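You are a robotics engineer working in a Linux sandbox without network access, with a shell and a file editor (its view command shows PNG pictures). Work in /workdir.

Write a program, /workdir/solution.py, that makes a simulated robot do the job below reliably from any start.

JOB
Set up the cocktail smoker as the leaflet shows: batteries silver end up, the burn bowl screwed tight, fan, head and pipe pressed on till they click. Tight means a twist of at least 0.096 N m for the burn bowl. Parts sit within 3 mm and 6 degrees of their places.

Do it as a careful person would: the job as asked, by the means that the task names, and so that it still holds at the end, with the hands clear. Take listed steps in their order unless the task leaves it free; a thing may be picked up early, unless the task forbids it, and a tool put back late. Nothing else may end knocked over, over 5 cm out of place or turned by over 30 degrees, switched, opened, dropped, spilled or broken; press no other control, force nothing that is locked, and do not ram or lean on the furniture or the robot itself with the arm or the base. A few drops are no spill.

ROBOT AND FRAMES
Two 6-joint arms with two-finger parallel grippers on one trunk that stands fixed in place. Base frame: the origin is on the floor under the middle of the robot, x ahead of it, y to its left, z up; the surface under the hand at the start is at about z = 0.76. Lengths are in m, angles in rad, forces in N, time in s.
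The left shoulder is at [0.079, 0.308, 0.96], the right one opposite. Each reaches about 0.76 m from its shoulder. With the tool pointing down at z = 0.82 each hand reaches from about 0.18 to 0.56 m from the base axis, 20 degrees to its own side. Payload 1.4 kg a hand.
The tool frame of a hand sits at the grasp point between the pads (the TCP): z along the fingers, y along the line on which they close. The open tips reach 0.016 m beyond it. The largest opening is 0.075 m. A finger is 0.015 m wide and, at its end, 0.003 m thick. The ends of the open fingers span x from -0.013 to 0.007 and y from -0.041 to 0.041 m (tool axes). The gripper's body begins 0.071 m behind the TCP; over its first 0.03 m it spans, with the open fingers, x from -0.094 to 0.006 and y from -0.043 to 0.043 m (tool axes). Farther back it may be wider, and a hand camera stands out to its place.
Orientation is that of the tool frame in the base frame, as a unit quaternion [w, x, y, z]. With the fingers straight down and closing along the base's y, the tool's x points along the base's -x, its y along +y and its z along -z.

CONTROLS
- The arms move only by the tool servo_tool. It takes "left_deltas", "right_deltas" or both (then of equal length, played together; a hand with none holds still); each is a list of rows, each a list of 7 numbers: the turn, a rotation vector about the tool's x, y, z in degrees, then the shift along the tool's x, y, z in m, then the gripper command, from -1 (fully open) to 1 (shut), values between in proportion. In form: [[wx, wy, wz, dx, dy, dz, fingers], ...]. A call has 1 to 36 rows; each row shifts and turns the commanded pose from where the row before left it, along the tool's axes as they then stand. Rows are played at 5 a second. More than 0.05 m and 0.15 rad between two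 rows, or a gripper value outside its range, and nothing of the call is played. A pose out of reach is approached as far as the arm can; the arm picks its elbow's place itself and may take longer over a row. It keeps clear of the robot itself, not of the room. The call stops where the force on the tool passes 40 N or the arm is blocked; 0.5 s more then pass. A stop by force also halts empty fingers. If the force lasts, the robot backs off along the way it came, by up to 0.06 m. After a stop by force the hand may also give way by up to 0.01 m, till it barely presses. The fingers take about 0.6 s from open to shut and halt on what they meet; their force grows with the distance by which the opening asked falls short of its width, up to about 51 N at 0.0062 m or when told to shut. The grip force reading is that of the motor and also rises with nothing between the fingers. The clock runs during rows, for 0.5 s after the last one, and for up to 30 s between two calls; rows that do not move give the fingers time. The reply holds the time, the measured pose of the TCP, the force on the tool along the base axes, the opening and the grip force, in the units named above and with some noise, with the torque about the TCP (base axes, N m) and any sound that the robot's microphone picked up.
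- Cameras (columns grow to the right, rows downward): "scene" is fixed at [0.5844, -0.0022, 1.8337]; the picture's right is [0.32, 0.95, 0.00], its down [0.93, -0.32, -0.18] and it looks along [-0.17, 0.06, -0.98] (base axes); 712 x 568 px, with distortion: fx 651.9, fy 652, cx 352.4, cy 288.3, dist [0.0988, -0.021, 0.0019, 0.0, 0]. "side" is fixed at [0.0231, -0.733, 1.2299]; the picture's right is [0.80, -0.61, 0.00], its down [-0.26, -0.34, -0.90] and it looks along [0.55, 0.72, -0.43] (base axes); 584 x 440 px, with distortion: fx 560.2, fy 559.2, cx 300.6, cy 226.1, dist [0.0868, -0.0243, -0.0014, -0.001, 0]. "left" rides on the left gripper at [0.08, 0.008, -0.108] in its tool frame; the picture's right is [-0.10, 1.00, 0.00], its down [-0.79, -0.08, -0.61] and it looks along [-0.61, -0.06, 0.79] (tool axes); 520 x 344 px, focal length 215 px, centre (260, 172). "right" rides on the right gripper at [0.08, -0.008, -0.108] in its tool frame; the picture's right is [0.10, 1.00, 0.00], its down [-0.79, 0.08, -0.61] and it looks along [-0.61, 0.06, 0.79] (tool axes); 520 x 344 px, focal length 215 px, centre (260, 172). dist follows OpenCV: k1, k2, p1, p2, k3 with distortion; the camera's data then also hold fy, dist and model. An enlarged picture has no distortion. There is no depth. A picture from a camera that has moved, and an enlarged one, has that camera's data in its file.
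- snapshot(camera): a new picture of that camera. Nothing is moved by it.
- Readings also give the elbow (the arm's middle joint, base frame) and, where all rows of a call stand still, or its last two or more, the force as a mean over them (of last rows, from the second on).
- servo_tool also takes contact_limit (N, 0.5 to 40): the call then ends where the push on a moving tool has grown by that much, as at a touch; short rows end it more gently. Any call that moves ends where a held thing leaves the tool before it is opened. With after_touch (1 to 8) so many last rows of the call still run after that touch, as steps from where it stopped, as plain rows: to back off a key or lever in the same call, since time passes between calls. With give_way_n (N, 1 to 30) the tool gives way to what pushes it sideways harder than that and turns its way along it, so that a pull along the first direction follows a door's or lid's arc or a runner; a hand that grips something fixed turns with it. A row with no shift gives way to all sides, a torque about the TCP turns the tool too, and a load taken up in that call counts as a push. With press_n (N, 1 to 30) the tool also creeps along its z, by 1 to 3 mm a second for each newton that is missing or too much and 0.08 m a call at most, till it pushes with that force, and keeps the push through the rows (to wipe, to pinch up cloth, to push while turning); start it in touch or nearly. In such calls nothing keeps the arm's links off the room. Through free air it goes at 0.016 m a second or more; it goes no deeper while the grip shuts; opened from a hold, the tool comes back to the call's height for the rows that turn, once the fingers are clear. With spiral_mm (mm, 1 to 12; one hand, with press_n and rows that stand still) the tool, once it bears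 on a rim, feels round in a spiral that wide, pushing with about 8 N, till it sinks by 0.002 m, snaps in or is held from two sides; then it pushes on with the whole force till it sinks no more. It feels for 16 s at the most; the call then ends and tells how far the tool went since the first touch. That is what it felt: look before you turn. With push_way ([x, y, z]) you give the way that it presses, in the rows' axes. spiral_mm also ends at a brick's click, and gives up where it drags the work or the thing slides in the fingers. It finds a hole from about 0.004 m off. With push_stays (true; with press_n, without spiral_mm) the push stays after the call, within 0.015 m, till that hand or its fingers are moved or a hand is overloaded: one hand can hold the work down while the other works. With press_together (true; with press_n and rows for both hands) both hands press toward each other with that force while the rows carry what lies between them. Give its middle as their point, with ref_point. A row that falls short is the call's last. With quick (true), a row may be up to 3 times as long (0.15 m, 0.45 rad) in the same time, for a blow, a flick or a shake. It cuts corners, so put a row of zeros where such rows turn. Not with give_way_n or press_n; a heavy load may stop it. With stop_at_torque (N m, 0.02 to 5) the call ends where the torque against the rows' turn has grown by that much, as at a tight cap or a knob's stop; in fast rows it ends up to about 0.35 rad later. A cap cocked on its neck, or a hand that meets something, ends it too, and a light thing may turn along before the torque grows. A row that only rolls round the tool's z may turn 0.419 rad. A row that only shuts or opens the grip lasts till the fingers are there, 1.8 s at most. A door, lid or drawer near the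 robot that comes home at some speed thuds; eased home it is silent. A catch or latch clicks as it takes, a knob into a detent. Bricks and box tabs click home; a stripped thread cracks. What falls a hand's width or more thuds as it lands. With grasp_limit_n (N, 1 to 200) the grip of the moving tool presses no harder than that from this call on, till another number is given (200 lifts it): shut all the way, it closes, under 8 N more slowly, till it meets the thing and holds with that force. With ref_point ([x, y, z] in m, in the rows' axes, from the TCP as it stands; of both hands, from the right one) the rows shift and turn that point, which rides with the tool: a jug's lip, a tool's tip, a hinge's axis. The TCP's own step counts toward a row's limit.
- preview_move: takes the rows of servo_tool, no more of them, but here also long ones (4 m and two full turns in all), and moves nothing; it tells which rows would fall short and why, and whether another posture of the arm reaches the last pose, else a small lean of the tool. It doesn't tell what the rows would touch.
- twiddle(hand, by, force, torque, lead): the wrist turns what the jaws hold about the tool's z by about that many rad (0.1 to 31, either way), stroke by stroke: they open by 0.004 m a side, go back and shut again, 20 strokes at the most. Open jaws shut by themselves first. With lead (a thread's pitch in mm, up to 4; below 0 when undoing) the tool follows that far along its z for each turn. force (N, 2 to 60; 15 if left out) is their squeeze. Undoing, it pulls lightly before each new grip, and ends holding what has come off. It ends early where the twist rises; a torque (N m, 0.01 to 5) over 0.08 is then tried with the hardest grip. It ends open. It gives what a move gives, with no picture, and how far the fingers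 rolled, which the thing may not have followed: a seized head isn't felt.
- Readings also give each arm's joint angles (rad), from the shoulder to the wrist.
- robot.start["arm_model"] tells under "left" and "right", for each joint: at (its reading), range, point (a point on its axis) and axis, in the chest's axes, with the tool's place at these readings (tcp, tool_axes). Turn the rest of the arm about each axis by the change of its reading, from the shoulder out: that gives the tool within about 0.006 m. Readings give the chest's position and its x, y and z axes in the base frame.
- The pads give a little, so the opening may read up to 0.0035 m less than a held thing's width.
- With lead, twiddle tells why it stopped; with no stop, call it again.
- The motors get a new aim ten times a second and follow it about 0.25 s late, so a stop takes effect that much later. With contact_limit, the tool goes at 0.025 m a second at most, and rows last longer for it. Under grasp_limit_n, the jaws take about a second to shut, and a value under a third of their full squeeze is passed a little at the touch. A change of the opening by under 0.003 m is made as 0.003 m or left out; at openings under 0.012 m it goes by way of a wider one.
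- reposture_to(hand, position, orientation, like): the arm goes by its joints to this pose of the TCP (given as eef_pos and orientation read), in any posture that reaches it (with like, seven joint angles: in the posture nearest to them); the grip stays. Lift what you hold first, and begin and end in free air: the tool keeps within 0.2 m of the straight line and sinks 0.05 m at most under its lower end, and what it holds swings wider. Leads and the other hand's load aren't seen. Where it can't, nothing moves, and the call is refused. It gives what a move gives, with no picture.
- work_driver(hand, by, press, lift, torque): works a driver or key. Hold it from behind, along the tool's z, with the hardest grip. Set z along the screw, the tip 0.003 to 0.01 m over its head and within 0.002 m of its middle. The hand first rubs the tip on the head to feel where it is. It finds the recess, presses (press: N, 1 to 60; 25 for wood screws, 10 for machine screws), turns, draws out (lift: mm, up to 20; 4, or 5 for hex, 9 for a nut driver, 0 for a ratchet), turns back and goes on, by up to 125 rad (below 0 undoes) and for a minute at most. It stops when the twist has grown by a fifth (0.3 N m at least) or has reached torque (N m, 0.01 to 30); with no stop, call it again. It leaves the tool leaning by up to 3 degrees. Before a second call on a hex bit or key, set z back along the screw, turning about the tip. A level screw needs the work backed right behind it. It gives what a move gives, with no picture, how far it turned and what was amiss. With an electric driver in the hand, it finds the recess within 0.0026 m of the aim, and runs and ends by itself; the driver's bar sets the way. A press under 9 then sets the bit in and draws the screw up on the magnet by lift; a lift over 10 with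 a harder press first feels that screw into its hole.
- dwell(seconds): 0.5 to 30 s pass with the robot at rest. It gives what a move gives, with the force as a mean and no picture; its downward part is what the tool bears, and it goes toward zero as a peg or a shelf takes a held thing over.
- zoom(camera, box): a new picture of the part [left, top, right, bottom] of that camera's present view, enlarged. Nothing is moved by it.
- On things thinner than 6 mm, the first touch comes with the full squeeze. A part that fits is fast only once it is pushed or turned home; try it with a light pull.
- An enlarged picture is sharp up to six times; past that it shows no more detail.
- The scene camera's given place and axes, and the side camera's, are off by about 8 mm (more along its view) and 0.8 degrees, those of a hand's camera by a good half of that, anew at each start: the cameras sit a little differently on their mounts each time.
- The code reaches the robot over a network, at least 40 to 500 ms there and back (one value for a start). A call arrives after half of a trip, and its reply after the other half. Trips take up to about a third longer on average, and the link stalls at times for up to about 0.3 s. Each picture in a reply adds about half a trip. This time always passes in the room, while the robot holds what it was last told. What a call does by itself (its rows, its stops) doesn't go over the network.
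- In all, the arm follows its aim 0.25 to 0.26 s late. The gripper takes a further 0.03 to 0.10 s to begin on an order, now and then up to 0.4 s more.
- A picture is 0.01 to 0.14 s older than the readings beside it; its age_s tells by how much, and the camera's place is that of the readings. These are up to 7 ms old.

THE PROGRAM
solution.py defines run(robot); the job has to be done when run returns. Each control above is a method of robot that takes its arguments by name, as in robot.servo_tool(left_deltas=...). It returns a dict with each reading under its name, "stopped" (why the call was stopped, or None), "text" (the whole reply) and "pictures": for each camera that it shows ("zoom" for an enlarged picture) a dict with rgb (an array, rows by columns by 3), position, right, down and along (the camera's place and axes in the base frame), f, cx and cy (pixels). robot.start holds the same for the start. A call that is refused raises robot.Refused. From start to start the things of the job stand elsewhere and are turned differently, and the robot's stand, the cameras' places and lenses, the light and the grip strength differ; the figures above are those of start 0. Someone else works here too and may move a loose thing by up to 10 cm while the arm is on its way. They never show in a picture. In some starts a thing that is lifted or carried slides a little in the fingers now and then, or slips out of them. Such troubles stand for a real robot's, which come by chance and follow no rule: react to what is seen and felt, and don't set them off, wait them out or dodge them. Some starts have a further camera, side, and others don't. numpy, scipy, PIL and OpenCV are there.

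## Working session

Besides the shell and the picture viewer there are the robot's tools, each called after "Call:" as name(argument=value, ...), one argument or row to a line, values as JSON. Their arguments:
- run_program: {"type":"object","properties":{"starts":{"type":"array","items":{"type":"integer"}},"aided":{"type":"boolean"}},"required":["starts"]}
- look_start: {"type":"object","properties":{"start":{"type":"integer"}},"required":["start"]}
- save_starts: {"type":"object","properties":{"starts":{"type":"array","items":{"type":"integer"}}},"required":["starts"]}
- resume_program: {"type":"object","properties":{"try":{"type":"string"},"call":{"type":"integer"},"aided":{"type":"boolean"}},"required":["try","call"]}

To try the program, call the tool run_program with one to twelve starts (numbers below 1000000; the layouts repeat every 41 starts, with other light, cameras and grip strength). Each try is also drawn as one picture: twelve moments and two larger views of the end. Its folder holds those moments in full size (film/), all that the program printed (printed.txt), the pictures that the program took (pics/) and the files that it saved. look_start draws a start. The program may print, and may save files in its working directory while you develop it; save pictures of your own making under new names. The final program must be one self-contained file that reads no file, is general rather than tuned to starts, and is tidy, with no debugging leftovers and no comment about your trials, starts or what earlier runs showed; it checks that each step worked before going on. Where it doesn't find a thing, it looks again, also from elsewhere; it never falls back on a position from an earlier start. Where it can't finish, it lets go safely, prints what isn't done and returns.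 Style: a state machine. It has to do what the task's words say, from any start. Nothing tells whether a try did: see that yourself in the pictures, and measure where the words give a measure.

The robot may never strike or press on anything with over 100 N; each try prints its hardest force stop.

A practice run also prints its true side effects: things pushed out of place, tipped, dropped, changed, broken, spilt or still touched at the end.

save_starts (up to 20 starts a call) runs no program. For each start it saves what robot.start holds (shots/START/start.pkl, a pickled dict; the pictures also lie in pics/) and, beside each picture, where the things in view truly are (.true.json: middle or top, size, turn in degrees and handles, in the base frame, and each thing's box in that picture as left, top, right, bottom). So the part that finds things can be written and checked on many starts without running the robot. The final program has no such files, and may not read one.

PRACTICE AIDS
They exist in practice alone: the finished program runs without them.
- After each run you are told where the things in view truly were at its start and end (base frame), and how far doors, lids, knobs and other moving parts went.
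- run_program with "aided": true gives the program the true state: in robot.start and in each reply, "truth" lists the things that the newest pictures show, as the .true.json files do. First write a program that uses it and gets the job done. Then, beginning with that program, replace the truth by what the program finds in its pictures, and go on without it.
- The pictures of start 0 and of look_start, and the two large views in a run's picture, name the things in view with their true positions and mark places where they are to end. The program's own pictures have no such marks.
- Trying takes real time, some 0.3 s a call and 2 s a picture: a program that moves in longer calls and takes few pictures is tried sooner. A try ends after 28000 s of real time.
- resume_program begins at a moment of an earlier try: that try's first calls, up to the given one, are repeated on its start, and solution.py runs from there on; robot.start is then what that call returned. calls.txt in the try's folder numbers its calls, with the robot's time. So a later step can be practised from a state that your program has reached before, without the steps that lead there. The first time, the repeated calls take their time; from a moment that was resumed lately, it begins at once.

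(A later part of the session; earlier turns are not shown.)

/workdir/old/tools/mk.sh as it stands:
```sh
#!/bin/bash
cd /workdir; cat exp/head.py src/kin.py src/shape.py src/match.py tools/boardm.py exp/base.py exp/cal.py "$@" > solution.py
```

```bash
cd /workdir; cat src/ORDER; wc -l src/*.py; cat tools/mk.sh tools/ck.sh tools/ed.py
```

```text
head geom kin shape things match arm room sight job
  181 src/arm.py
   99 src/geom.py
   22 src/head.py
  368 src/job.py
   66 src/kin.py
  176 src/match.py
   86 src/room.py
  193 src/shape.py
  187 src/sight.py
  220 src/things.py
 1598 total
#!/bin/bash
cd /workdir; cat $(for f in $(cat src/ORDER); do echo src/$f.py; done) "$@" > solution.py; python -c "exec(open('solution.py').read().replace(\"open('log.txt'\",\"open('/dev/null'\"))"
#!/bin/bash
# tools/ck.sh RUN CALL [extra files]: dev build that resumes from a checkpoint
cd /workdir; r=$1; c=$2; shift 2
python -c "
import base64,zlib
print('RESUME=%r'%base64.b64encode(zlib.compress(open('runs/$r/ck_$c.pkl','rb').read())).decode())" > tmp/ck.py
tools/mk.sh exp/dev.py tmp/ck.py "$@"
def sub(f,a,b,n=1):
    f='/workdir/src/'+f+'.py' if '/' not in f else f
    s=open(f).read();assert s.count(a)>=1,(f,a);open(f,'w').write(s.replace(a,b) if n==0 else s.replace(a,b,n))
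def cut(f,a,b,new):
    f='/workdir/src/'+f+'.py' if '/' not in f else f
    s=open(f).read();i=s.index(a);j=s.index(b,i+1) if b else len(s);open(f,'w').write(s[:i]+new+s[j:])
```

```bash
cd /workdir; cat src/job.py
```

```text
# ---------------------------------------------------------------- grips

@dataclass(frozen=True)
class Part:
    """How a part is held and where it goes; lengths in millimetres, forces in newtons."""
    base: str           # what it goes on
    seat: tuple         # where its foot ends, in the axes of the base
    sink: float         # how far it goes down once it has met the base
    width: float        # between the pads
    tips: float         # height of the fingertips over its foot
    push: float = 0     # the most that it is pressed with
    clicks: bool = False
    keyed: bool = False
    axis: float = 0     # where it is gripped along its x
    squeeze: float = 35
    over: float = 22    # how high over the entry it is carried in


PARTS = {
    "first battery": Part("board", (CELL_X, CELL_Y, 43.7), 32.7, 14.2, 36, push=28),
    "second battery": Part("board", (CELL_X, -CELL_Y, 43.7), 32.7, 14.2, 36, push=28),
    "fan": Part("board", (MOTOR_X, 0, 82), 9.5, 32, 2, push=28, clicks=True, squeeze=45),
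    "head": Part("board", (UNIT_X, 0, UNIT_TOP), 6, 18, 31.5, push=32, clicks=True, keyed=True, axis=SOCKET_X, squeeze=60),
    "bowl": Part("head", (STUD_X, 0, LID), 8.8, 26.9, 12),
    "pellet": Part("bowl", (0, 0, 12), 14, 15.1, 18, push=4, squeeze=20),
    "glass": Part("board", (RING_X, 0, DECK), 6.5, 58, 42, push=4, squeeze=20),
    "ice": Part("glass", (0, 0, 41), 3, 40, 11, squeeze=15, over=30),
    "dome": Part("board", (RING_X, 0, DECK), 6.5, 24, 113.5, push=4, squeeze=40, over=75),
    "pipe": Part("head", (SOCKET_X - LEG_X, 0, 33), 12, 9.9, 0, push=32, clicks=True, keyed=True, squeeze=60),
}
Plan = namedtuple("Plan", "cost arm pick put", defaults=(np.inf, None, None, None))
Relay = namedtuple("Relay", "arm meeting grip")


def side_grip(part, heading, tilt):
    """Tool pose, in the part's axes, with a pad on each side of its upright axis."""
    R = tool_axes(heading, tilt)
    return pose(R, np.array([part.axis, 0, part.tips + 8 * np.cos(tilt) + 8.5 * np.sin(tilt)]) * MM - R @ PAD)


def bar_grip(along, lean, heading, tilt):
    """Tool pose, in the pipe's axes, across its bar: tilted along it and leaning about it."""
    R = rx(lean) @ tool_axes(heading, tilt)
    return pose(R, np.array([along, 0, BAR_Z]) * MM - R @ PAD)


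def backed(T, by):
    """The tool pose drawn back upward, the pads staying in their planes."""
    return moved(T, by * unit(UP - T[2, 1] * T[:3, 1]))


def strain(arm, T, lift=0.0, gauge=None):
    """How ill a tool pose suits the arm, given that it has to come down to it from lift above."""
    q = ik(arm.hand, T)
    if arm.slack(q) < 0.08 or arm.slack(ik(arm.hand, moved(T, lift * UP))) < 0.08:
        return np.inf
    cost = 12 * max(0.5 - arm.slack(q), 0) + 12 * max(0.3 - arm.slack(ik(arm.hand, moved(T, lift * UP))), 0)
    cost += 0.3 * q[5] ** 2 + 2 * (q[4] - np.pi / 2) ** 2
    if gauge:
        room = min(gauge(backed(T, by)) for by in (0, 0.015))
        cost += max(0.008 - room, 0) / 0.003 + 20 * (room < 0.001)
    return cost


class Planner:
    """Chooses the arm and the grip that take a part from where it is to its goal."""

    def __init__(self, room, name, goal):
        self.room, self.name, self.part, self.goal = room, name, PARTS[name], goal

    def picking(self, arm, grips):
        gauge = self.room.gauge(arm, min(self.part.width + 14, OPEN))
        return np.array([strain(arm, self.room.places[self.name] @ G, 0.05, gauge) for G in grips])

    def placing(self, arm, grips):
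        gauge = self.room.gauge(arm, self.part.width + 5, [self.name, *["glass"] * (self.name == "ice")])
        return np.array([strain(arm, self.goal @ G, (self.part.sink + self.part.over) * MM, gauge) for G in grips])

    def direct(self):
        best = Plan()
        for arm, tilt in product(self.room.arms.values(), np.radians(np.arange(0, 66, 5))):
            if 5 * tilt < best.cost:
                grips = [side_grip(self.part, heading, tilt) for heading in np.radians(np.arange(0, 360, 10))]
                picks, puts = self.picking(arm, grips), self.placing(arm, grips)
                i, j = [(picks + puts).argmin()] * 2 if self.part.keyed else (picks.argmin(), puts.argmin())
                if picks[i] + puts[j] + 5 * tilt < best.cost:
                    best = Plan(picks[i] + puts[j] + 5 * tilt, arm, self.room.places[self.name] @ grips[i], self.goal @ grips[j])
        return best

    def relayed(self):
        """The pipe has to be turned half round, so one hand passes it to the other."""
        specs = corners((-20, 20), np.radians(np.arange(-100, 101, 10)), (0, np.pi), np.radians((-30, -15, 0, 15, 30, 45)))
        grips, skew = [bar_grip(*spec) for spec in specs], np.abs(specs[:, [1, 3]])
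        meetings = [pose(rz(yaw), [x, 0, z]) for x, z, yaw in product((0.3, 0.36), (0.9,), np.radians(np.arange(0, 360, 15)))]
        best = Plan(), None
        for giver, taker in (self.room.arms.values(), list(self.room.arms.values())[::-1]):
            picks, puts = self.picking(giver, grips) + skew @ [1, 2], self.placing(taker, grips) + skew @ [4, 6]
            firsts, seconds = ([k for k in np.argsort(costs)[:60] if costs[k] < 20] for costs in (picks, puts))
            if not firsts or not seconds:
                continue
            gives, takes = (np.array([[costs[k] + strain(arm, P @ grips[k]) for P in meetings] for k in ks])
                            for arm, costs, ks in ((giver, picks, firsts), (taker, puts, seconds)))
            totals = gives[:, None] + takes
            for a, b in zip(*np.unravel_index(totals.min(2).argsort(None), totals.shape[:2])):
                if totals[a, b].min() >= best[0].cost:
                    break
                first, second = grips[firsts[a]], grips[seconds[b]]
                room = self.room.clearance(apply(second, hand_skin(28)), [(hand_shape(28), first)])
                cost = totals[a, b].min() + max(0.015 - room, 0) / 0.002
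                if room > 0.005 and cost < best[0].cost:
                    best = (Plan(cost, giver, self.room.places[self.name] @ first, self.goal @ second),
                            Relay(taker, meetings[totals[a, b].argmin()], second))
        return best


# ---------------------------------------------------------------- the job

class State(Enum):
    SURVEY = auto()
    CALIBRATE = auto()
    NEXT = auto()
    FIND = auto()
    APPROACH = auto()
    GRASP = auto()
    HAND_OVER = auto()
    CARRY = auto()
    ALIGN = auto()
    INSERT = auto()
    PRESS = auto()
    SCREW = auto()
    RELEASE = auto()
    CHECK = auto()
    GIVE_UP = auto()
    DONE = auto()


class Job:
    def __init__(self, robot):
        self.link = Link(robot)
        self.arms = {hand: Arm(self.link, hand) for hand in SIDE}
        self.room = Room(self.arms)
        self.sight = Sight(self.link, self.room)
        self.places = self.room.places
        self.todo = list(PARTS)
        self.riders = {rider for riders in HOLDERS.values() for rider in riders}
        self.arm, self.finds, self.tries = self.arms["right"], 0, Counter()

    def run(self, state=State.SURVEY):
        while state is not State.DONE:
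            try:
                state = getattr(self, state.name.lower())()
            except Slipped:
                state = State.GIVE_UP

    @property
    def name(self):
        return self.todo[0]

    @property
    def part(self):
        return PARTS[self.name]

    @property
    def other(self):
        return next(arm for arm in self.arms.values() if arm is not self.arm)

    @property
    def goal(self):
        return self.places[self.part.base] @ shift(*self.part.seat)

    @property
    def held(self):
        return self.arm.tool @ self.arm.hold

    @property
    def height(self):
        """How far the held part is over its seat, in millimetres."""
        return (self.held[2, 3] - self.goal[2, 3]) / MM

    def survey(self):
        for arm in self.arms.values():
            self.room.park(arm)
        self.sight.survey(self.sight.overview(self.sight.scene, 3), list(SEARCHES), self.riders)
        return State.CALIBRATE

    def calibrate(self):
        for arm in self.arms.values():
            self.sight.calibrate(arm)
            self.room.park(arm)
        return State.NEXT

    def next(self):
        self.tries = Counter()
        return State.APPROACH if self.todo else State.DONE

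    def sighted(self, arm, T, reach, slack):
        """Where this hand's camera has the part that is near T, or None."""
        view = self.sight.look(arm, outer_points(self.name, T), reach)
        fit = self.sight.locate([view], self.name, T, reach, slack)
        return fit.pose if fit.support > 0.45 else None

    def approach(self):
        name, part, planner = self.name, self.part, Planner(self.room, self.name, self.goal)
        plan, self.relay = planner.relayed() if name == "pipe" else (planner.direct(), None)
        if plan.arm is None:
            return State.GIVE_UP
        self.arm, self.pick, self.put = arm, _, _ = plan[1:]
        if self.room.gauge(arm, OPEN, [other for other in self.places])(self.pick) < FAR:
            self.room.park(self.other)
        arm.opening = min(part.width + 18, OPEN)
        above = 0.022 if name == "pipe" else SHAPES[name].box[1][2] - part.tips * MM + 0.012
        for reach, extra in ((0.02, 0.025), (0.005, 0)):
            T = backed(self.pick, above + extra)
            self.room.travel(arm, T) if extra else arm.glide(T, 0.5)
            seen = self.sighted(arm, self.places[name], reach, 0.7)
            if seen is None:
                return State.FIND
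            was, now = self.places[name], standing(seen, seen[2, 3])
            self.pick = now @ inv(was) @ self.pick if part.keyed else moved(self.pick, now[:3, 3] - was[:3, 3])
            self.places[name] = now
        return State.GRASP

    def close_on(self, arm, T, P):
        """Brings the open fingers to the tool pose T and shuts them on the part at P. Tells whether they hold it."""
        arm.glide(backed(T, 0.004), 0.3)
        arm.settle(backed(T, 0.004), PAD, 1.5 * MM)
        arm.glide(T, 0.1)
        arm.hold = inv(arm.tool) @ P
        arm.grip(0, self.part.squeeze)
        return -4.5 < arm.width - self.part.width < 2

    def grasp(self):
        arm = self.arm
        if not self.close_on(arm, self.pick, self.places[self.name]):
            return State.GIVE_UP
        arm.load = self.name
        self.riders.discard(self.name)
        del self.places[self.name]
        T = moved(arm.tool, 0.03 * UP)
        arm.glide(T, 0.25)
        arm.weigh(T)
        return State.HAND_OVER if self.relay else State.CARRY

    def hand_over(self):
        giver, (taker, P, G) = self.arm, self.relay
        self.room.park(taker)
        self.room.travel(giver, P @ inv(giver.hold))
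        taker.opening, P = self.part.width + 18, self.held
        for reach, back in ((0.02, 0.06), (0.006, 0.025)):
            self.room.travel(taker, backed(P @ G, back), 0.015)
            P = self.sighted(taker, P, reach, 3)
            if P is None:
                return State.GIVE_UP
        if not self.close_on(taker, P @ G, P):
            return State.GIVE_UP
        giver.unload()
        taker.load, taker.bare = self.name, taker.sag
        giver.grip(self.part.width + 18)
        giver.glide(backed(giver.tool, 0.05), 0.3)
        self.arm, self.relay = taker, None
        return State.CARRY

    def tool_for(self, P):
        """Tool pose that puts the held part at P; a round part may be turned in any way."""
        if not self.part.keyed:
            R = self.put[:3, :3] @ self.arm.hold[:3, :3]
            P = pose(rot(np.cross(R[:, 2], P[:3, 2])) @ R, P[:3, 3])
        return P @ inv(self.arm.hold)

    def watch(self):
        """Puts the free hand where its camera sees the part's place from the side."""
        arm, target = self.other, self.goal[:3, 3] + 0.02 * UP
        for swing, back in product((25, 10, 0), (0.19, 0.24)):
            T = self.sight.vantage(arm, target, 25, -swing * SIDE[arm.hand], back, 0.085)
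            if T is not None:
                arm.opening = OPEN
                return gap(arm.tool, T)[0] < 0.04 or self.room.travel(arm, T)

    def carry(self):
        self.watch()
        self.room.travel(self.arm, self.tool_for(self.goal @ shift(0, 0, self.part.sink + self.part.over)))
        return State.ALIGN

    def measure(self, T, reach, slack):
        return self.sight.locate(self.sight.views_of(self.name, T, reach), self.name, T, reach, slack)

    def align(self):
        arm, entry = self.arm, self.goal @ shift(0, 0, self.part.sink + 7)
        for turn in range(5):
            fit = self.measure(self.held, 0.004 if turn else 0.01, 2)
            if fit.support < 0.4:
                return State.GIVE_UP
            arm.hold = inv(arm.tool) @ fit.pose
            T = self.tool_for(entry)
            if turn and np.linalg.norm((fit.pose - entry)[:2, 3]) < (0.6 + 0.2 * turn) * MM and gap(arm.tool, T)[1] < 0.025:
                break
            if gap(arm.tool, T)[0] > 0.005:
                arm.glide(T, 0.3)
            if not arm.settle(T, arm.hold[:3, 3], 0.8 * MM):
                arm.glide(moved(T, 0.012 * UP), 0.3)
        return State.INSERT

    def insert(self):
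        arm, part = self.arm, self.part
        arm.heard = ""
        arm.lower(self.height * MM - max(part.sink - 6, 0) * MM, 0.012, 2)
        if self.height > part.sink - 2.5:
            fit = self.measure(self.held, 0.004, 2)
            off = (inv(self.goal) @ fit.pose)[:3, 3] / MM
            self.tries["insert"] += 1
            if off[2] > part.sink - 2 and np.hypot(*off[:2]) > 0.4 * self.tries["insert"]:
                arm.glide(moved(arm.tool, 0.012 * UP), 0.2)
                return State.ALIGN
        if part.sink > 6 and self.name != "bowl":
            arm.glide(self.tool_for(self.goal), 0.12)
        return State.SCREW if self.name == "bowl" else State.PRESS if part.push else State.RELEASE

    def press(self):
        arm, part = self.arm, self.part
        T, force = self.tool_for(self.goal), 0

        def level():
            return moved(T, (arm.tool[2, 3] - T[2, 3]) * UP)

        while force < part.push:
            arm.lean(level(), PAD, force + np.array([1, 2, 3, 4, 4, 4]))
            force += 4
            if "snap" in arm.heard if part.clicks else force > 4 and arm.tool[2, 3] - T[2, 3] < -0.1 * force * MM:
                break
        arm.lean(level(), PAD, np.linspace(force, 0, force // 4 + 2))
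        arm.glide(moved(level(), 0.002 * UP), 0.1)
        return State.RELEASE

    def screw(self):
        return State.GIVE_UP

    def release(self):
        arm, part = self.arm, self.part
        self.places[self.name] = self.goal
        arm.unload()
        arm.grip(part.width + (4 if self.name == "ice" else 8))
        above = 0.022 if self.name == "pipe" else SHAPES[self.name].box[1][2] - part.tips * MM + 0.012
        arm.glide(backed(arm.tool, above), 0.25)
        return State.CHECK

    def check(self):
        self.arm.grip(OPEN)
        fit = self.measure(self.places[self.name], 0.008, 2)
        self.todo.pop(0)
        return State.NEXT

    def find(self):
        for arm in self.arms.values():
            self.room.park(arm)
        holder = next((holder for holder, riders in HOLDERS.items() if self.name in riders), self.name)
        self.finds += 1
        found = self.sight.survey(self.sight.overview(self.sight.scene, 3), [holder], self.riders)
        return State.APPROACH if found and self.finds < 8 else State.GIVE_UP

    def give_up(self):
        print("Not done:", ", ".join(self.todo))
        return State.DONE


def run(robot):
    Job(robot).run()
```

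```bash
cd /workdir; cat src/arm.py
```

```text
# ---------------------------------------------------------------- one arm

STIFFNESS = np.array([80.0, 80.0, 80.0, 14.0, 10.0, 10.0])
FRICTION = np.array([5.0, 14.0, 6.5, 4.0, 5.5, 4.5]) * 1e-3
OPEN = 75.0
PAD = np.array([-2, 0, 8]) * MM


class Slipped(Exception):
    """A held part has left the fingers."""


class Link:
    """The robot and its latest readings."""

    def __init__(self, robot):
        self.robot, self.readings = robot, robot.start


class Eye:
    """One of the robot's cameras."""

    def __init__(self, link, name):
        self.link, self.name = link, name
        picture = link.robot.start["pictures"][name]
        self.mount, self.frame = camera_pose(picture), np.array(picture["rgb"].shape[1::-1])
        self.f, self.centre = picture["f"], np.array([picture["cx"], picture["cy"]])

    @property
    def camera(self):
        return self.mount

    def picture(self, box=None):
        if box is None:
            return self.link.robot.snapshot(camera=self.name)["pictures"][self.name]
        return self.link.robot.zoom(camera=self.name, box=[float(v) for v in box])["pictures"]["zoom"]


class Arm(Eye):
    """One arm. Joint angles and poses are the true ones: the readings corrected by the calibration.

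    A joint comes to rest short of its aim by its friction, and off it by its sag; aims allow for both.
    """

    def __init__(self, link, hand):
        super().__init__(link, hand)
        self.hand = hand
        self.command, self.aimed, self.opening = self.read_pose(), ik(hand, self.read_pose()), OPEN
        self.offsets, self.sag, self.bare, self.way = np.zeros((4, 6))
        self.mount = self.given_mount = inv(self.read_pose()) @ self.mount
        self.heard, self.load, self.hold = "", None, np.eye(4)

    def read(self, name):
        return self.link.readings[f"{self.hand}_{name}"]

    def read_pose(self):
        w, x, y, z = self.read("orientation")
        return pose(Rotation.from_quat([x, y, z, w]).as_matrix(), self.read("eef_pos"))

    @property
    def joints(self):
        return ik(self.hand, self.read_pose()) + self.offsets

    @property
    def tool(self):
        return fk(self.hand, self.joints)

    @property
    def camera(self):
        return self.tool @ self.mount

    @property
    def width(self):
        return self.read("grip_width") / MM

    def slack(self, q):
        """How far the joints are from their nearest limit, in rad; 0.08 m of reach to spare count as one."""
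        read = q - self.offsets
        spare = (UPPER + FORE) * (1 - np.cos(max(min(q[2], read[2]) - FORE_BEND, 0) / 2))
        return min((read - Q_MIN).min(), (Q_MAX - read).min(), spare / 0.08)

    def aim(self, q, force=0.0, point=np.zeros(3)):
        """The aim at which the joints rest at q while a point of the tool bears down with force."""
        aim = q - self.offsets + self.sag + self.way * FRICTION
        if force:
            lever = fk(self.hand, q)[:3, :3] @ point
            aim = aim + force * jacobian(self.hand, q).T @ np.r_[-UP, np.cross(lever, -UP)] / STIFFNESS
        return aim

    def play(self, aims, **options):
        """Sends joint aims as rows, rounded as the robot takes them. Tells whether all of them were played."""
        command, rows = self.command, []
        for aim in aims:
            start, end = command, fk(self.hand, np.clip(aim, Q_MIN + 0.02, Q_MAX - 0.01))
            far, turn = gap(start, end)
            count = int(max(far / 0.045, turn / 0.14)) + 1
            for k in range(count):
                step = untwist(inv(command) @ between(start, end, (k + 1) / count))
                turn, slide = np.round(np.degrees(step[:3]), 2), np.round(step[3:], 4)
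                rows.append([*turn.tolist(), *slide.tolist(), float(1 - 2 * self.opening / OPEN)])
                command = command @ pose(rot(np.radians(turn)), slide)
        for first in range(0, len(rows), 36):
            reply = self.link.robot.servo_tool(**{self.hand + "_deltas": rows[first:first + 36]}, **options)
            self.link.readings = reply
            self.heard += " ".join(line for line in reply["text"].splitlines() if line.startswith("heard"))
            if reply["stopped"]:
                self.command, self.aimed, self.way = self.read_pose(), self.joints - self.offsets, np.zeros(6)
                if self.load and "left the tool" in reply["stopped"]:
                    raise Slipped
                return False
        self.command, self.aimed = command, aims[-1]
        return True

    def follow(self, path, pace=1.0, force=0.0, **options):
        """Goes through the joint angles in path, easing in and out; pace 1 is 0.15 m or 0.5 rad a second."""
        path = np.array(path)
        tools = [fk(self.hand, q) for q in path]
        steps = [max(gap(a, b)[0] / 0.03, gap(a, b)[1] / 0.1, 1e-6) / pace for a, b in zip(tools, tools[1:])]
        length = np.r_[0, np.cumsum(steps)]
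        count = int(length[-1]) + 3
        done = np.cumsum(np.minimum(np.minimum(np.arange(count) + 1, count - np.arange(count)), 2.5))
        points = np.array([np.interp(np.r_[0, done] / done[-1] * length[-1], length, joint) for joint in path.T]).T
        aims, turning = [], points[0].copy()
        for q in points[1:]:
            goes = np.abs(q - turning) > 0.001
            self.way = np.where(goes, np.sign(q - turning), self.way)
            turning = np.where(goes, q, turning)
            aims.append(self.aim(q, force, PAD))
        return self.play(aims + aims[-1:], **options)

    def line(self, start, end):
        far, turn = gap(start, end)
        return [ik(self.hand, between(start, end, part)) for part in np.linspace(0, 1, int(max(far / 0.01, turn / 0.05)) + 2)]

    def glide(self, T, pace=1.0, **options):
        """Takes the tool to T in a straight line."""
        return self.follow(self.line(self.tool, T), pace, **options)

    def settle(self, T, point, within):
        """Brings a point of the tool to where T puts it, with every joint's friction taken up for going on down."""
        goal, sag = ik(self.hand, T), self.sag
        trend = ik(self.hand, moved(T, -0.01 * UP)) - goal
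        self.way = np.where(np.abs(trend) > 0.002, np.sign(trend), np.where(self.way == 0, 1, self.way))
        back = self.way * (2 * FRICTION + 0.006)
        for _ in range(3):
            self.play([self.aim(goal) - back * part for part in (1, 1, 0.4, 0.15, 0, 0)])
            miss = np.linalg.norm((apply(T, point) - apply(self.tool, point)) * [1, 1, 0.6])
            self.sag = self.sag + np.clip(goal - self.joints, -0.012, 0.012) * np.clip(miss / 0.004, 0.4, 0.9)
            if miss < within:
                break
        if miss > 0.003:
            self.sag = sag
        return miss <= 0.003

    def lower(self, by, speed, force=0.0):
        """Goes straight down from where it is, at speed in m a second, and ends bearing down with force."""
        start, aim = self.tool, self.aimed - self.aim(self.joints)
        depths = np.linspace(0, by, int(by / speed / 0.2) + 2)[1:]
        steps = [(ik(self.hand, moved(start, -depth * UP)), 0.0) for depth in depths]
        steps += [(steps[-1][0], force * part) for part in (0.5, 1, 1, 1)]
        return self.play([aim + self.aim(q, load, PAD) for q, load in steps])

    def weigh(self, T):
        """Allows for the weight of a load that has just been lifted to T."""
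        self.bare = self.sag
        if T[2, 3] - self.tool[2, 3] > 0.003:
            self.sag = self.sag + 0.8 * np.clip(ik(self.hand, T) - self.joints, -0.04, 0.04) * [0, 1, 1, 1, 1, 0]

    def unload(self):
        self.load, self.sag = None, self.bare

    def lean(self, T, point, forces):
        """Keeps the tool at T while a point of it bears down with each of the forces in turn."""
        return self.play([self.aim(ik(self.hand, T), force, point) for force in forces])

    def grip(self, opening, force=200.0):
        """Sets the fingers' opening in millimetres, with no more squeeze than force."""
        self.opening = float(np.clip(opening, 0, OPEN))
        return self.play([self.aimed] * 5, grasp_limit_n=float(force))
```

```bash
cd /workdir; cat src/head.py src/geom.py src/kin.py src/room.py
```

```text
"""Sets up the cocktail smoker in the order of its leaflet.

Things are found by fitting edge models to the pictures. The board serves as the target on which both
arms and their cameras are calibrated, and every part is lined up by two cameras before it goes in.
"""
from collections import Counter, namedtuple
from dataclasses import dataclass
from enum import Enum, auto
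from functools import cached_property, lru_cache
from itertools import product

import cv2
import numpy as np
from scipy import ndimage
from scipy.optimize import least_squares
from scipy.spatial import ConvexHull
from scipy.spatial.transform import Rotation

MM = 0.001
TABLE = 0.76
UP = np.array([0.0, 0.0, 1.0])
SIDE = {"left": 1.0, "right": -1.0}


# ---------------------------------------------------------------- poses

def unit(v):
    v = np.asarray(v, float)
    return v / np.maximum(np.linalg.norm(v, axis=-1, keepdims=True), 1e-12)


def dots(a, b):
    return (a * b).sum(-1)


def rot(v):
    return Rotation.from_rotvec(v).as_matrix()


def rotvec(R):
    return Rotation.from_matrix(R).as_rotvec()


def rx(a):
    c, s = np.cos(a), np.sin(a)
    return np.array([[1, 0, 0], [0, c, -s], [0, s, c]])


def ry(a):
    c, s = np.cos(a), np.sin(a)
    return np.array([[c, 0, s], [0, 1, 0], [-s, 0, c]])


def rz(a):
    c, s = np.cos(a), np.sin(a)
    return np.array([[c, -s, 0], [s, c, 0], [0, 0, 1]])


def pose(R=np.eye(3), p=(0, 0, 0)):
    T = np.eye(4)
    T[:3, :3], T[:3, 3] = R, p
    return T


def shift(x, y, z):
    """Pose from a shift in millimetres."""
    return pose(p=np.array([x, y, z]) * MM)


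def inv(T):
    return pose(T[:3, :3].T, -T[:3, :3].T @ T[:3, 3])


def apply(T, p):
    return np.asarray(p) @ T[:3, :3].T + T[:3, 3]


def moved(T, by):
    return pose(T[:3, :3], T[:3, 3] + by)


def turned(T, R, about):
    return pose(R, about - R @ about) @ T


def between(A, B, part):
    turn = rotvec(B[:3, :3] @ A[:3, :3].T)
    return pose(rot(turn * part) @ A[:3, :3], A[:3, 3] + (B[:3, 3] - A[:3, 3]) * part)


def gap(A, B):
    """Distance and angle between two poses."""
    return np.linalg.norm(A[:3, 3] - B[:3, 3]), np.linalg.norm(rotvec(A[:3, :3].T @ B[:3, :3]))


def yaw_of(T):
    return np.arctan2(T[1, 0] - T[0, 1], T[0, 0] + T[1, 1])


def wrap(a):
    return (a + np.pi) % (2 * np.pi) - np.pi


def twist(x):
    """Pose from a turn (first three) and a shift (last three)."""
    return pose(rot(x[:3]), x[3:])


def untwist(T):
    return np.r_[rotvec(T[:3, :3]), T[:3, 3]]


def adjoint(T):
    """Takes a twist in the axes of T to the axes in which T is given."""
    R = T[:3, :3]
    return np.block([[R, np.zeros((3, 3))], [np.cross(T[:3, 3], R.T).T, R]])


def spread(turn, slide):
    """Covariance of a twist from deviations in degrees and millimetres."""
    return np.diag(np.r_[np.radians(np.broadcast_to(turn, 3)), np.broadcast_to(slide, 3) * MM] ** 2)


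# ---------------------------------------------------------------- kinematics

FLIP = np.diag([-1.0, 1.0, -1.0])
UPPER, FORE, FORE_BEND = 0.264, np.hypot(0.245, 0.06), np.arctan2(0.06, 0.245)
WRIST, HAND = 0.074, np.array([0.044, 0.0, 0.1663])
Q_MIN = np.array([-2.583, -1.536, FORE_BEND, -1.536, 0.035, -2.059])
Q_MAX = np.array([3.019, 2.059, 3.054, 1.536, 3.107, 2.059])


def shoulder(hand):
    return np.array([0.06, 0.3 * SIDE[hand], 0.96])


def bearing(hand, point):
    d = point - shoulder(hand)
    return np.arctan2(d[1], d[0])


def chain(hand, q):
    """Tool pose, and the point and axis of each joint, at joint angles q."""
    s = SIDE[hand]
    R1 = rz(-s * q[0])
    p2 = shoulder(hand) + R1 @ [0.02, 0, 0]
    R2 = R1 @ ry(q[1])
    p3 = p2 + R2 @ [0, 0, UPPER]
    R3 = R2 @ ry(q[2] - np.pi / 2)
    p4 = p3 + R3 @ [0.245, 0, 0.06]
    R4 = R3 @ ry(q[3] - np.pi / 2)
    p5 = p4 + R4 @ [0, 0, -WRIST]
    R5 = R4 @ rx(s * (q[4] - np.pi / 2))
    R = R5 @ rz(s * q[5]) @ FLIP
    points = np.array([shoulder(hand), p2, p3, p4, p5, p5])
    axes = np.array([-s * UP, R1[:, 1], R1[:, 1], R1[:, 1], s * R4[:, 0], s * R5[:, 2]])
    return pose(R, p5 + R @ HAND), points, axes


def fk(hand, q):
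    return chain(hand, q)[0]


def jacobian(hand, q):
    T, points, axes = chain(hand, q)
    return np.vstack([np.cross(axes, T[:3, 3] - points).T, axes.T])


def ik(hand, T):
    """Elbow-up joint angles for a tool pose; beyond the arm's length the elbow is left straight."""
    s = SIDE[hand]
    w = T[:3, 3] - T[:3, :3] @ HAND - shoulder(hand)
    swing = np.arctan2(w[1], w[0])
    M = rz(-swing) @ T[:3, :3] @ FLIP
    pitch, roll = np.arctan2(M[0, 2], M[2, 2]), np.arctan2(M[1, 0], M[1, 1])
    lean = -np.arcsin(np.clip(M[1, 2], -1, 1))
    r = np.hypot(w[0], w[1]) - 0.02 + WRIST * np.sin(pitch)
    z = w[2] + WRIST * np.cos(pitch)
    bend = np.arccos(np.clip((r * r + z * z - UPPER ** 2 - FORE ** 2) / (2 * UPPER * FORE), -1, 1))
    q2 = np.arctan2(r, z) - np.arctan2(FORE * np.sin(bend), UPPER + FORE * np.cos(bend))
    q3 = bend + FORE_BEND
    return np.array([-s * swing, q2, q3, pitch + np.pi - q2 - q3, np.pi / 2 + s * lean, s * roll])


def tool_axes(heading, tilt):
    """Fingers down, leaning forward by tilt in the direction heading, closing level across it."""
    return rz(heading) @ ry(-tilt) @ FLIP


# ---------------------------------------------------------------- keeping clear

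FAR = 0.06
COUNTER_SIDE, COUNTER_TOP = -0.47, 0.93


def skin(block, step):
    """Points over the faces of a block that is given by its eight corners."""
    block = block.reshape(2, 2, 2, 3)
    sizes = [np.linalg.norm(np.diff(block, axis=k), axis=-1).max() for k in range(3)]
    grid = np.array(list(product(*[np.linspace(0, 1, int(size / step) + 2) for size in sizes])))
    grid = grid[((grid == 0) | (grid == 1)).any(1)]
    return np.einsum("ni,nj,nk,ijkd->nd", *np.stack([1 - grid, grid], -1).transpose(1, 0, 2), block)


@lru_cache(None)
def hand_skin(width):
    return np.vstack([skin(block, np.clip(4 - block[:, 2].max() / 6, 4, 14)) for block in hand_blocks(width)]) * MM


class Room:
    """Where the things stand, and ways for the hands among them."""

    def __init__(self, arms):
        self.arms, self.places = arms, {}

    def bodies(self, but=None):
        """Shapes and poses of the standing things, and of the hands and their loads save for the arm but."""
        found = {name: (SHAPES[name], T) for name, T in self.places.items()}
        for arm in self.arms.values():
            if arm is not but:
                found[arm.hand] = hand_shape(round(max(arm.width, 0))), arm.tool
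                if arm.load:
                    found[arm.load] = SHAPES[arm.load], arm.tool @ arm.hold
        return found

    @staticmethod
    def clearance(points, bodies):
        least = min(FAR, np.maximum(points[:, 1] - COUNTER_SIDE, points[:, 2] - COUNTER_TOP).min())
        for shape, T in bodies:
            least = shape.distance(apply(inv(T), points), least)
        return least

    def gauge(self, arm, width, ignore=()):
        """A function that tells how near this hand, at a tool pose, comes to anything but the table."""
        bodies = [body for name, body in self.bodies(arm).items() if name not in ignore]
        return lambda T: self.clearance(apply(T, hand_skin(round(width))), bodies)

    def route(self, arm, goal, margin):
        """Joint angles from here to goal: the lowest way that keeps the margin, else the clearest."""
        points = hand_skin(round(max(arm.width, 0)))
        if arm.load:
            points = np.vstack([points, apply(arm.hold, np.vstack(SHAPES[arm.load].bulk) * MM)])
        bodies = list(self.bodies(arm).values())

        def room_at(T):
            return min(self.clearance(apply(T, points), bodies), apply(T, points)[:, 2].min() - TABLE)

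        ends = [fk(arm.hand, q) for q in (arm.joints, goal)]
        tight = [(T, room_at(T) - 0.002) for T in ends]
        routes = []
        for lift, back in ((0, 0), (0.04, 0), (0.08, 0), (0.08, 0.05), (0.12, 0.03), (0.12, 0.09), (0.17, 0.07), (0.22, 0.12)):
            level = min(T[2, 3] for T in ends) + lift
            stops = [arm.joints]
            for T in ends:
                inward = unit((shoulder(arm.hand) - T[:3, 3]) * [1, 1, 0]) * min(back, max(T[0, 3] - 0.3, 0))
                stops.append(ik(arm.hand, moved(T, inward + UP * max(level - T[2, 3], 0))))
            stops = [stops[0], *(np.clip(q, Q_MIN + arm.offsets + 0.1, Q_MAX + arm.offsets - 0.05) for q in stops[1:]), goal]
            stops = stops if lift else stops[::3]
            path = np.vstack([np.linspace(a, b, int(np.abs(b - a).max() / 0.04) + 2) for a, b in zip(stops, stops[1:])])
            spare = min(room_at(T) - min(margin, *(room + 0.2 * gap(T, end)[0] for end, room in tight))
                        for T in (fk(arm.hand, q) for q in path))
            if spare >= 0:
                return path
            routes.append((spare, path))
        return max(routes, key=lambda route: route[0])[1]

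    def travel(self, arm, T, margin=0.03):
        return arm.follow(self.route(arm, ik(arm.hand, T), margin), 0.8 if arm.load else 1.2)

    def park(self, arm):
        spot = np.array([0.18, 0.44 * SIDE[arm.hand], 1.08])
        T = pose(tool_axes(bearing(arm.hand, spot), 0.3), spot)
        return gap(arm.tool, T)[0] < 0.02 or self.travel(arm, T, 0.04)
```

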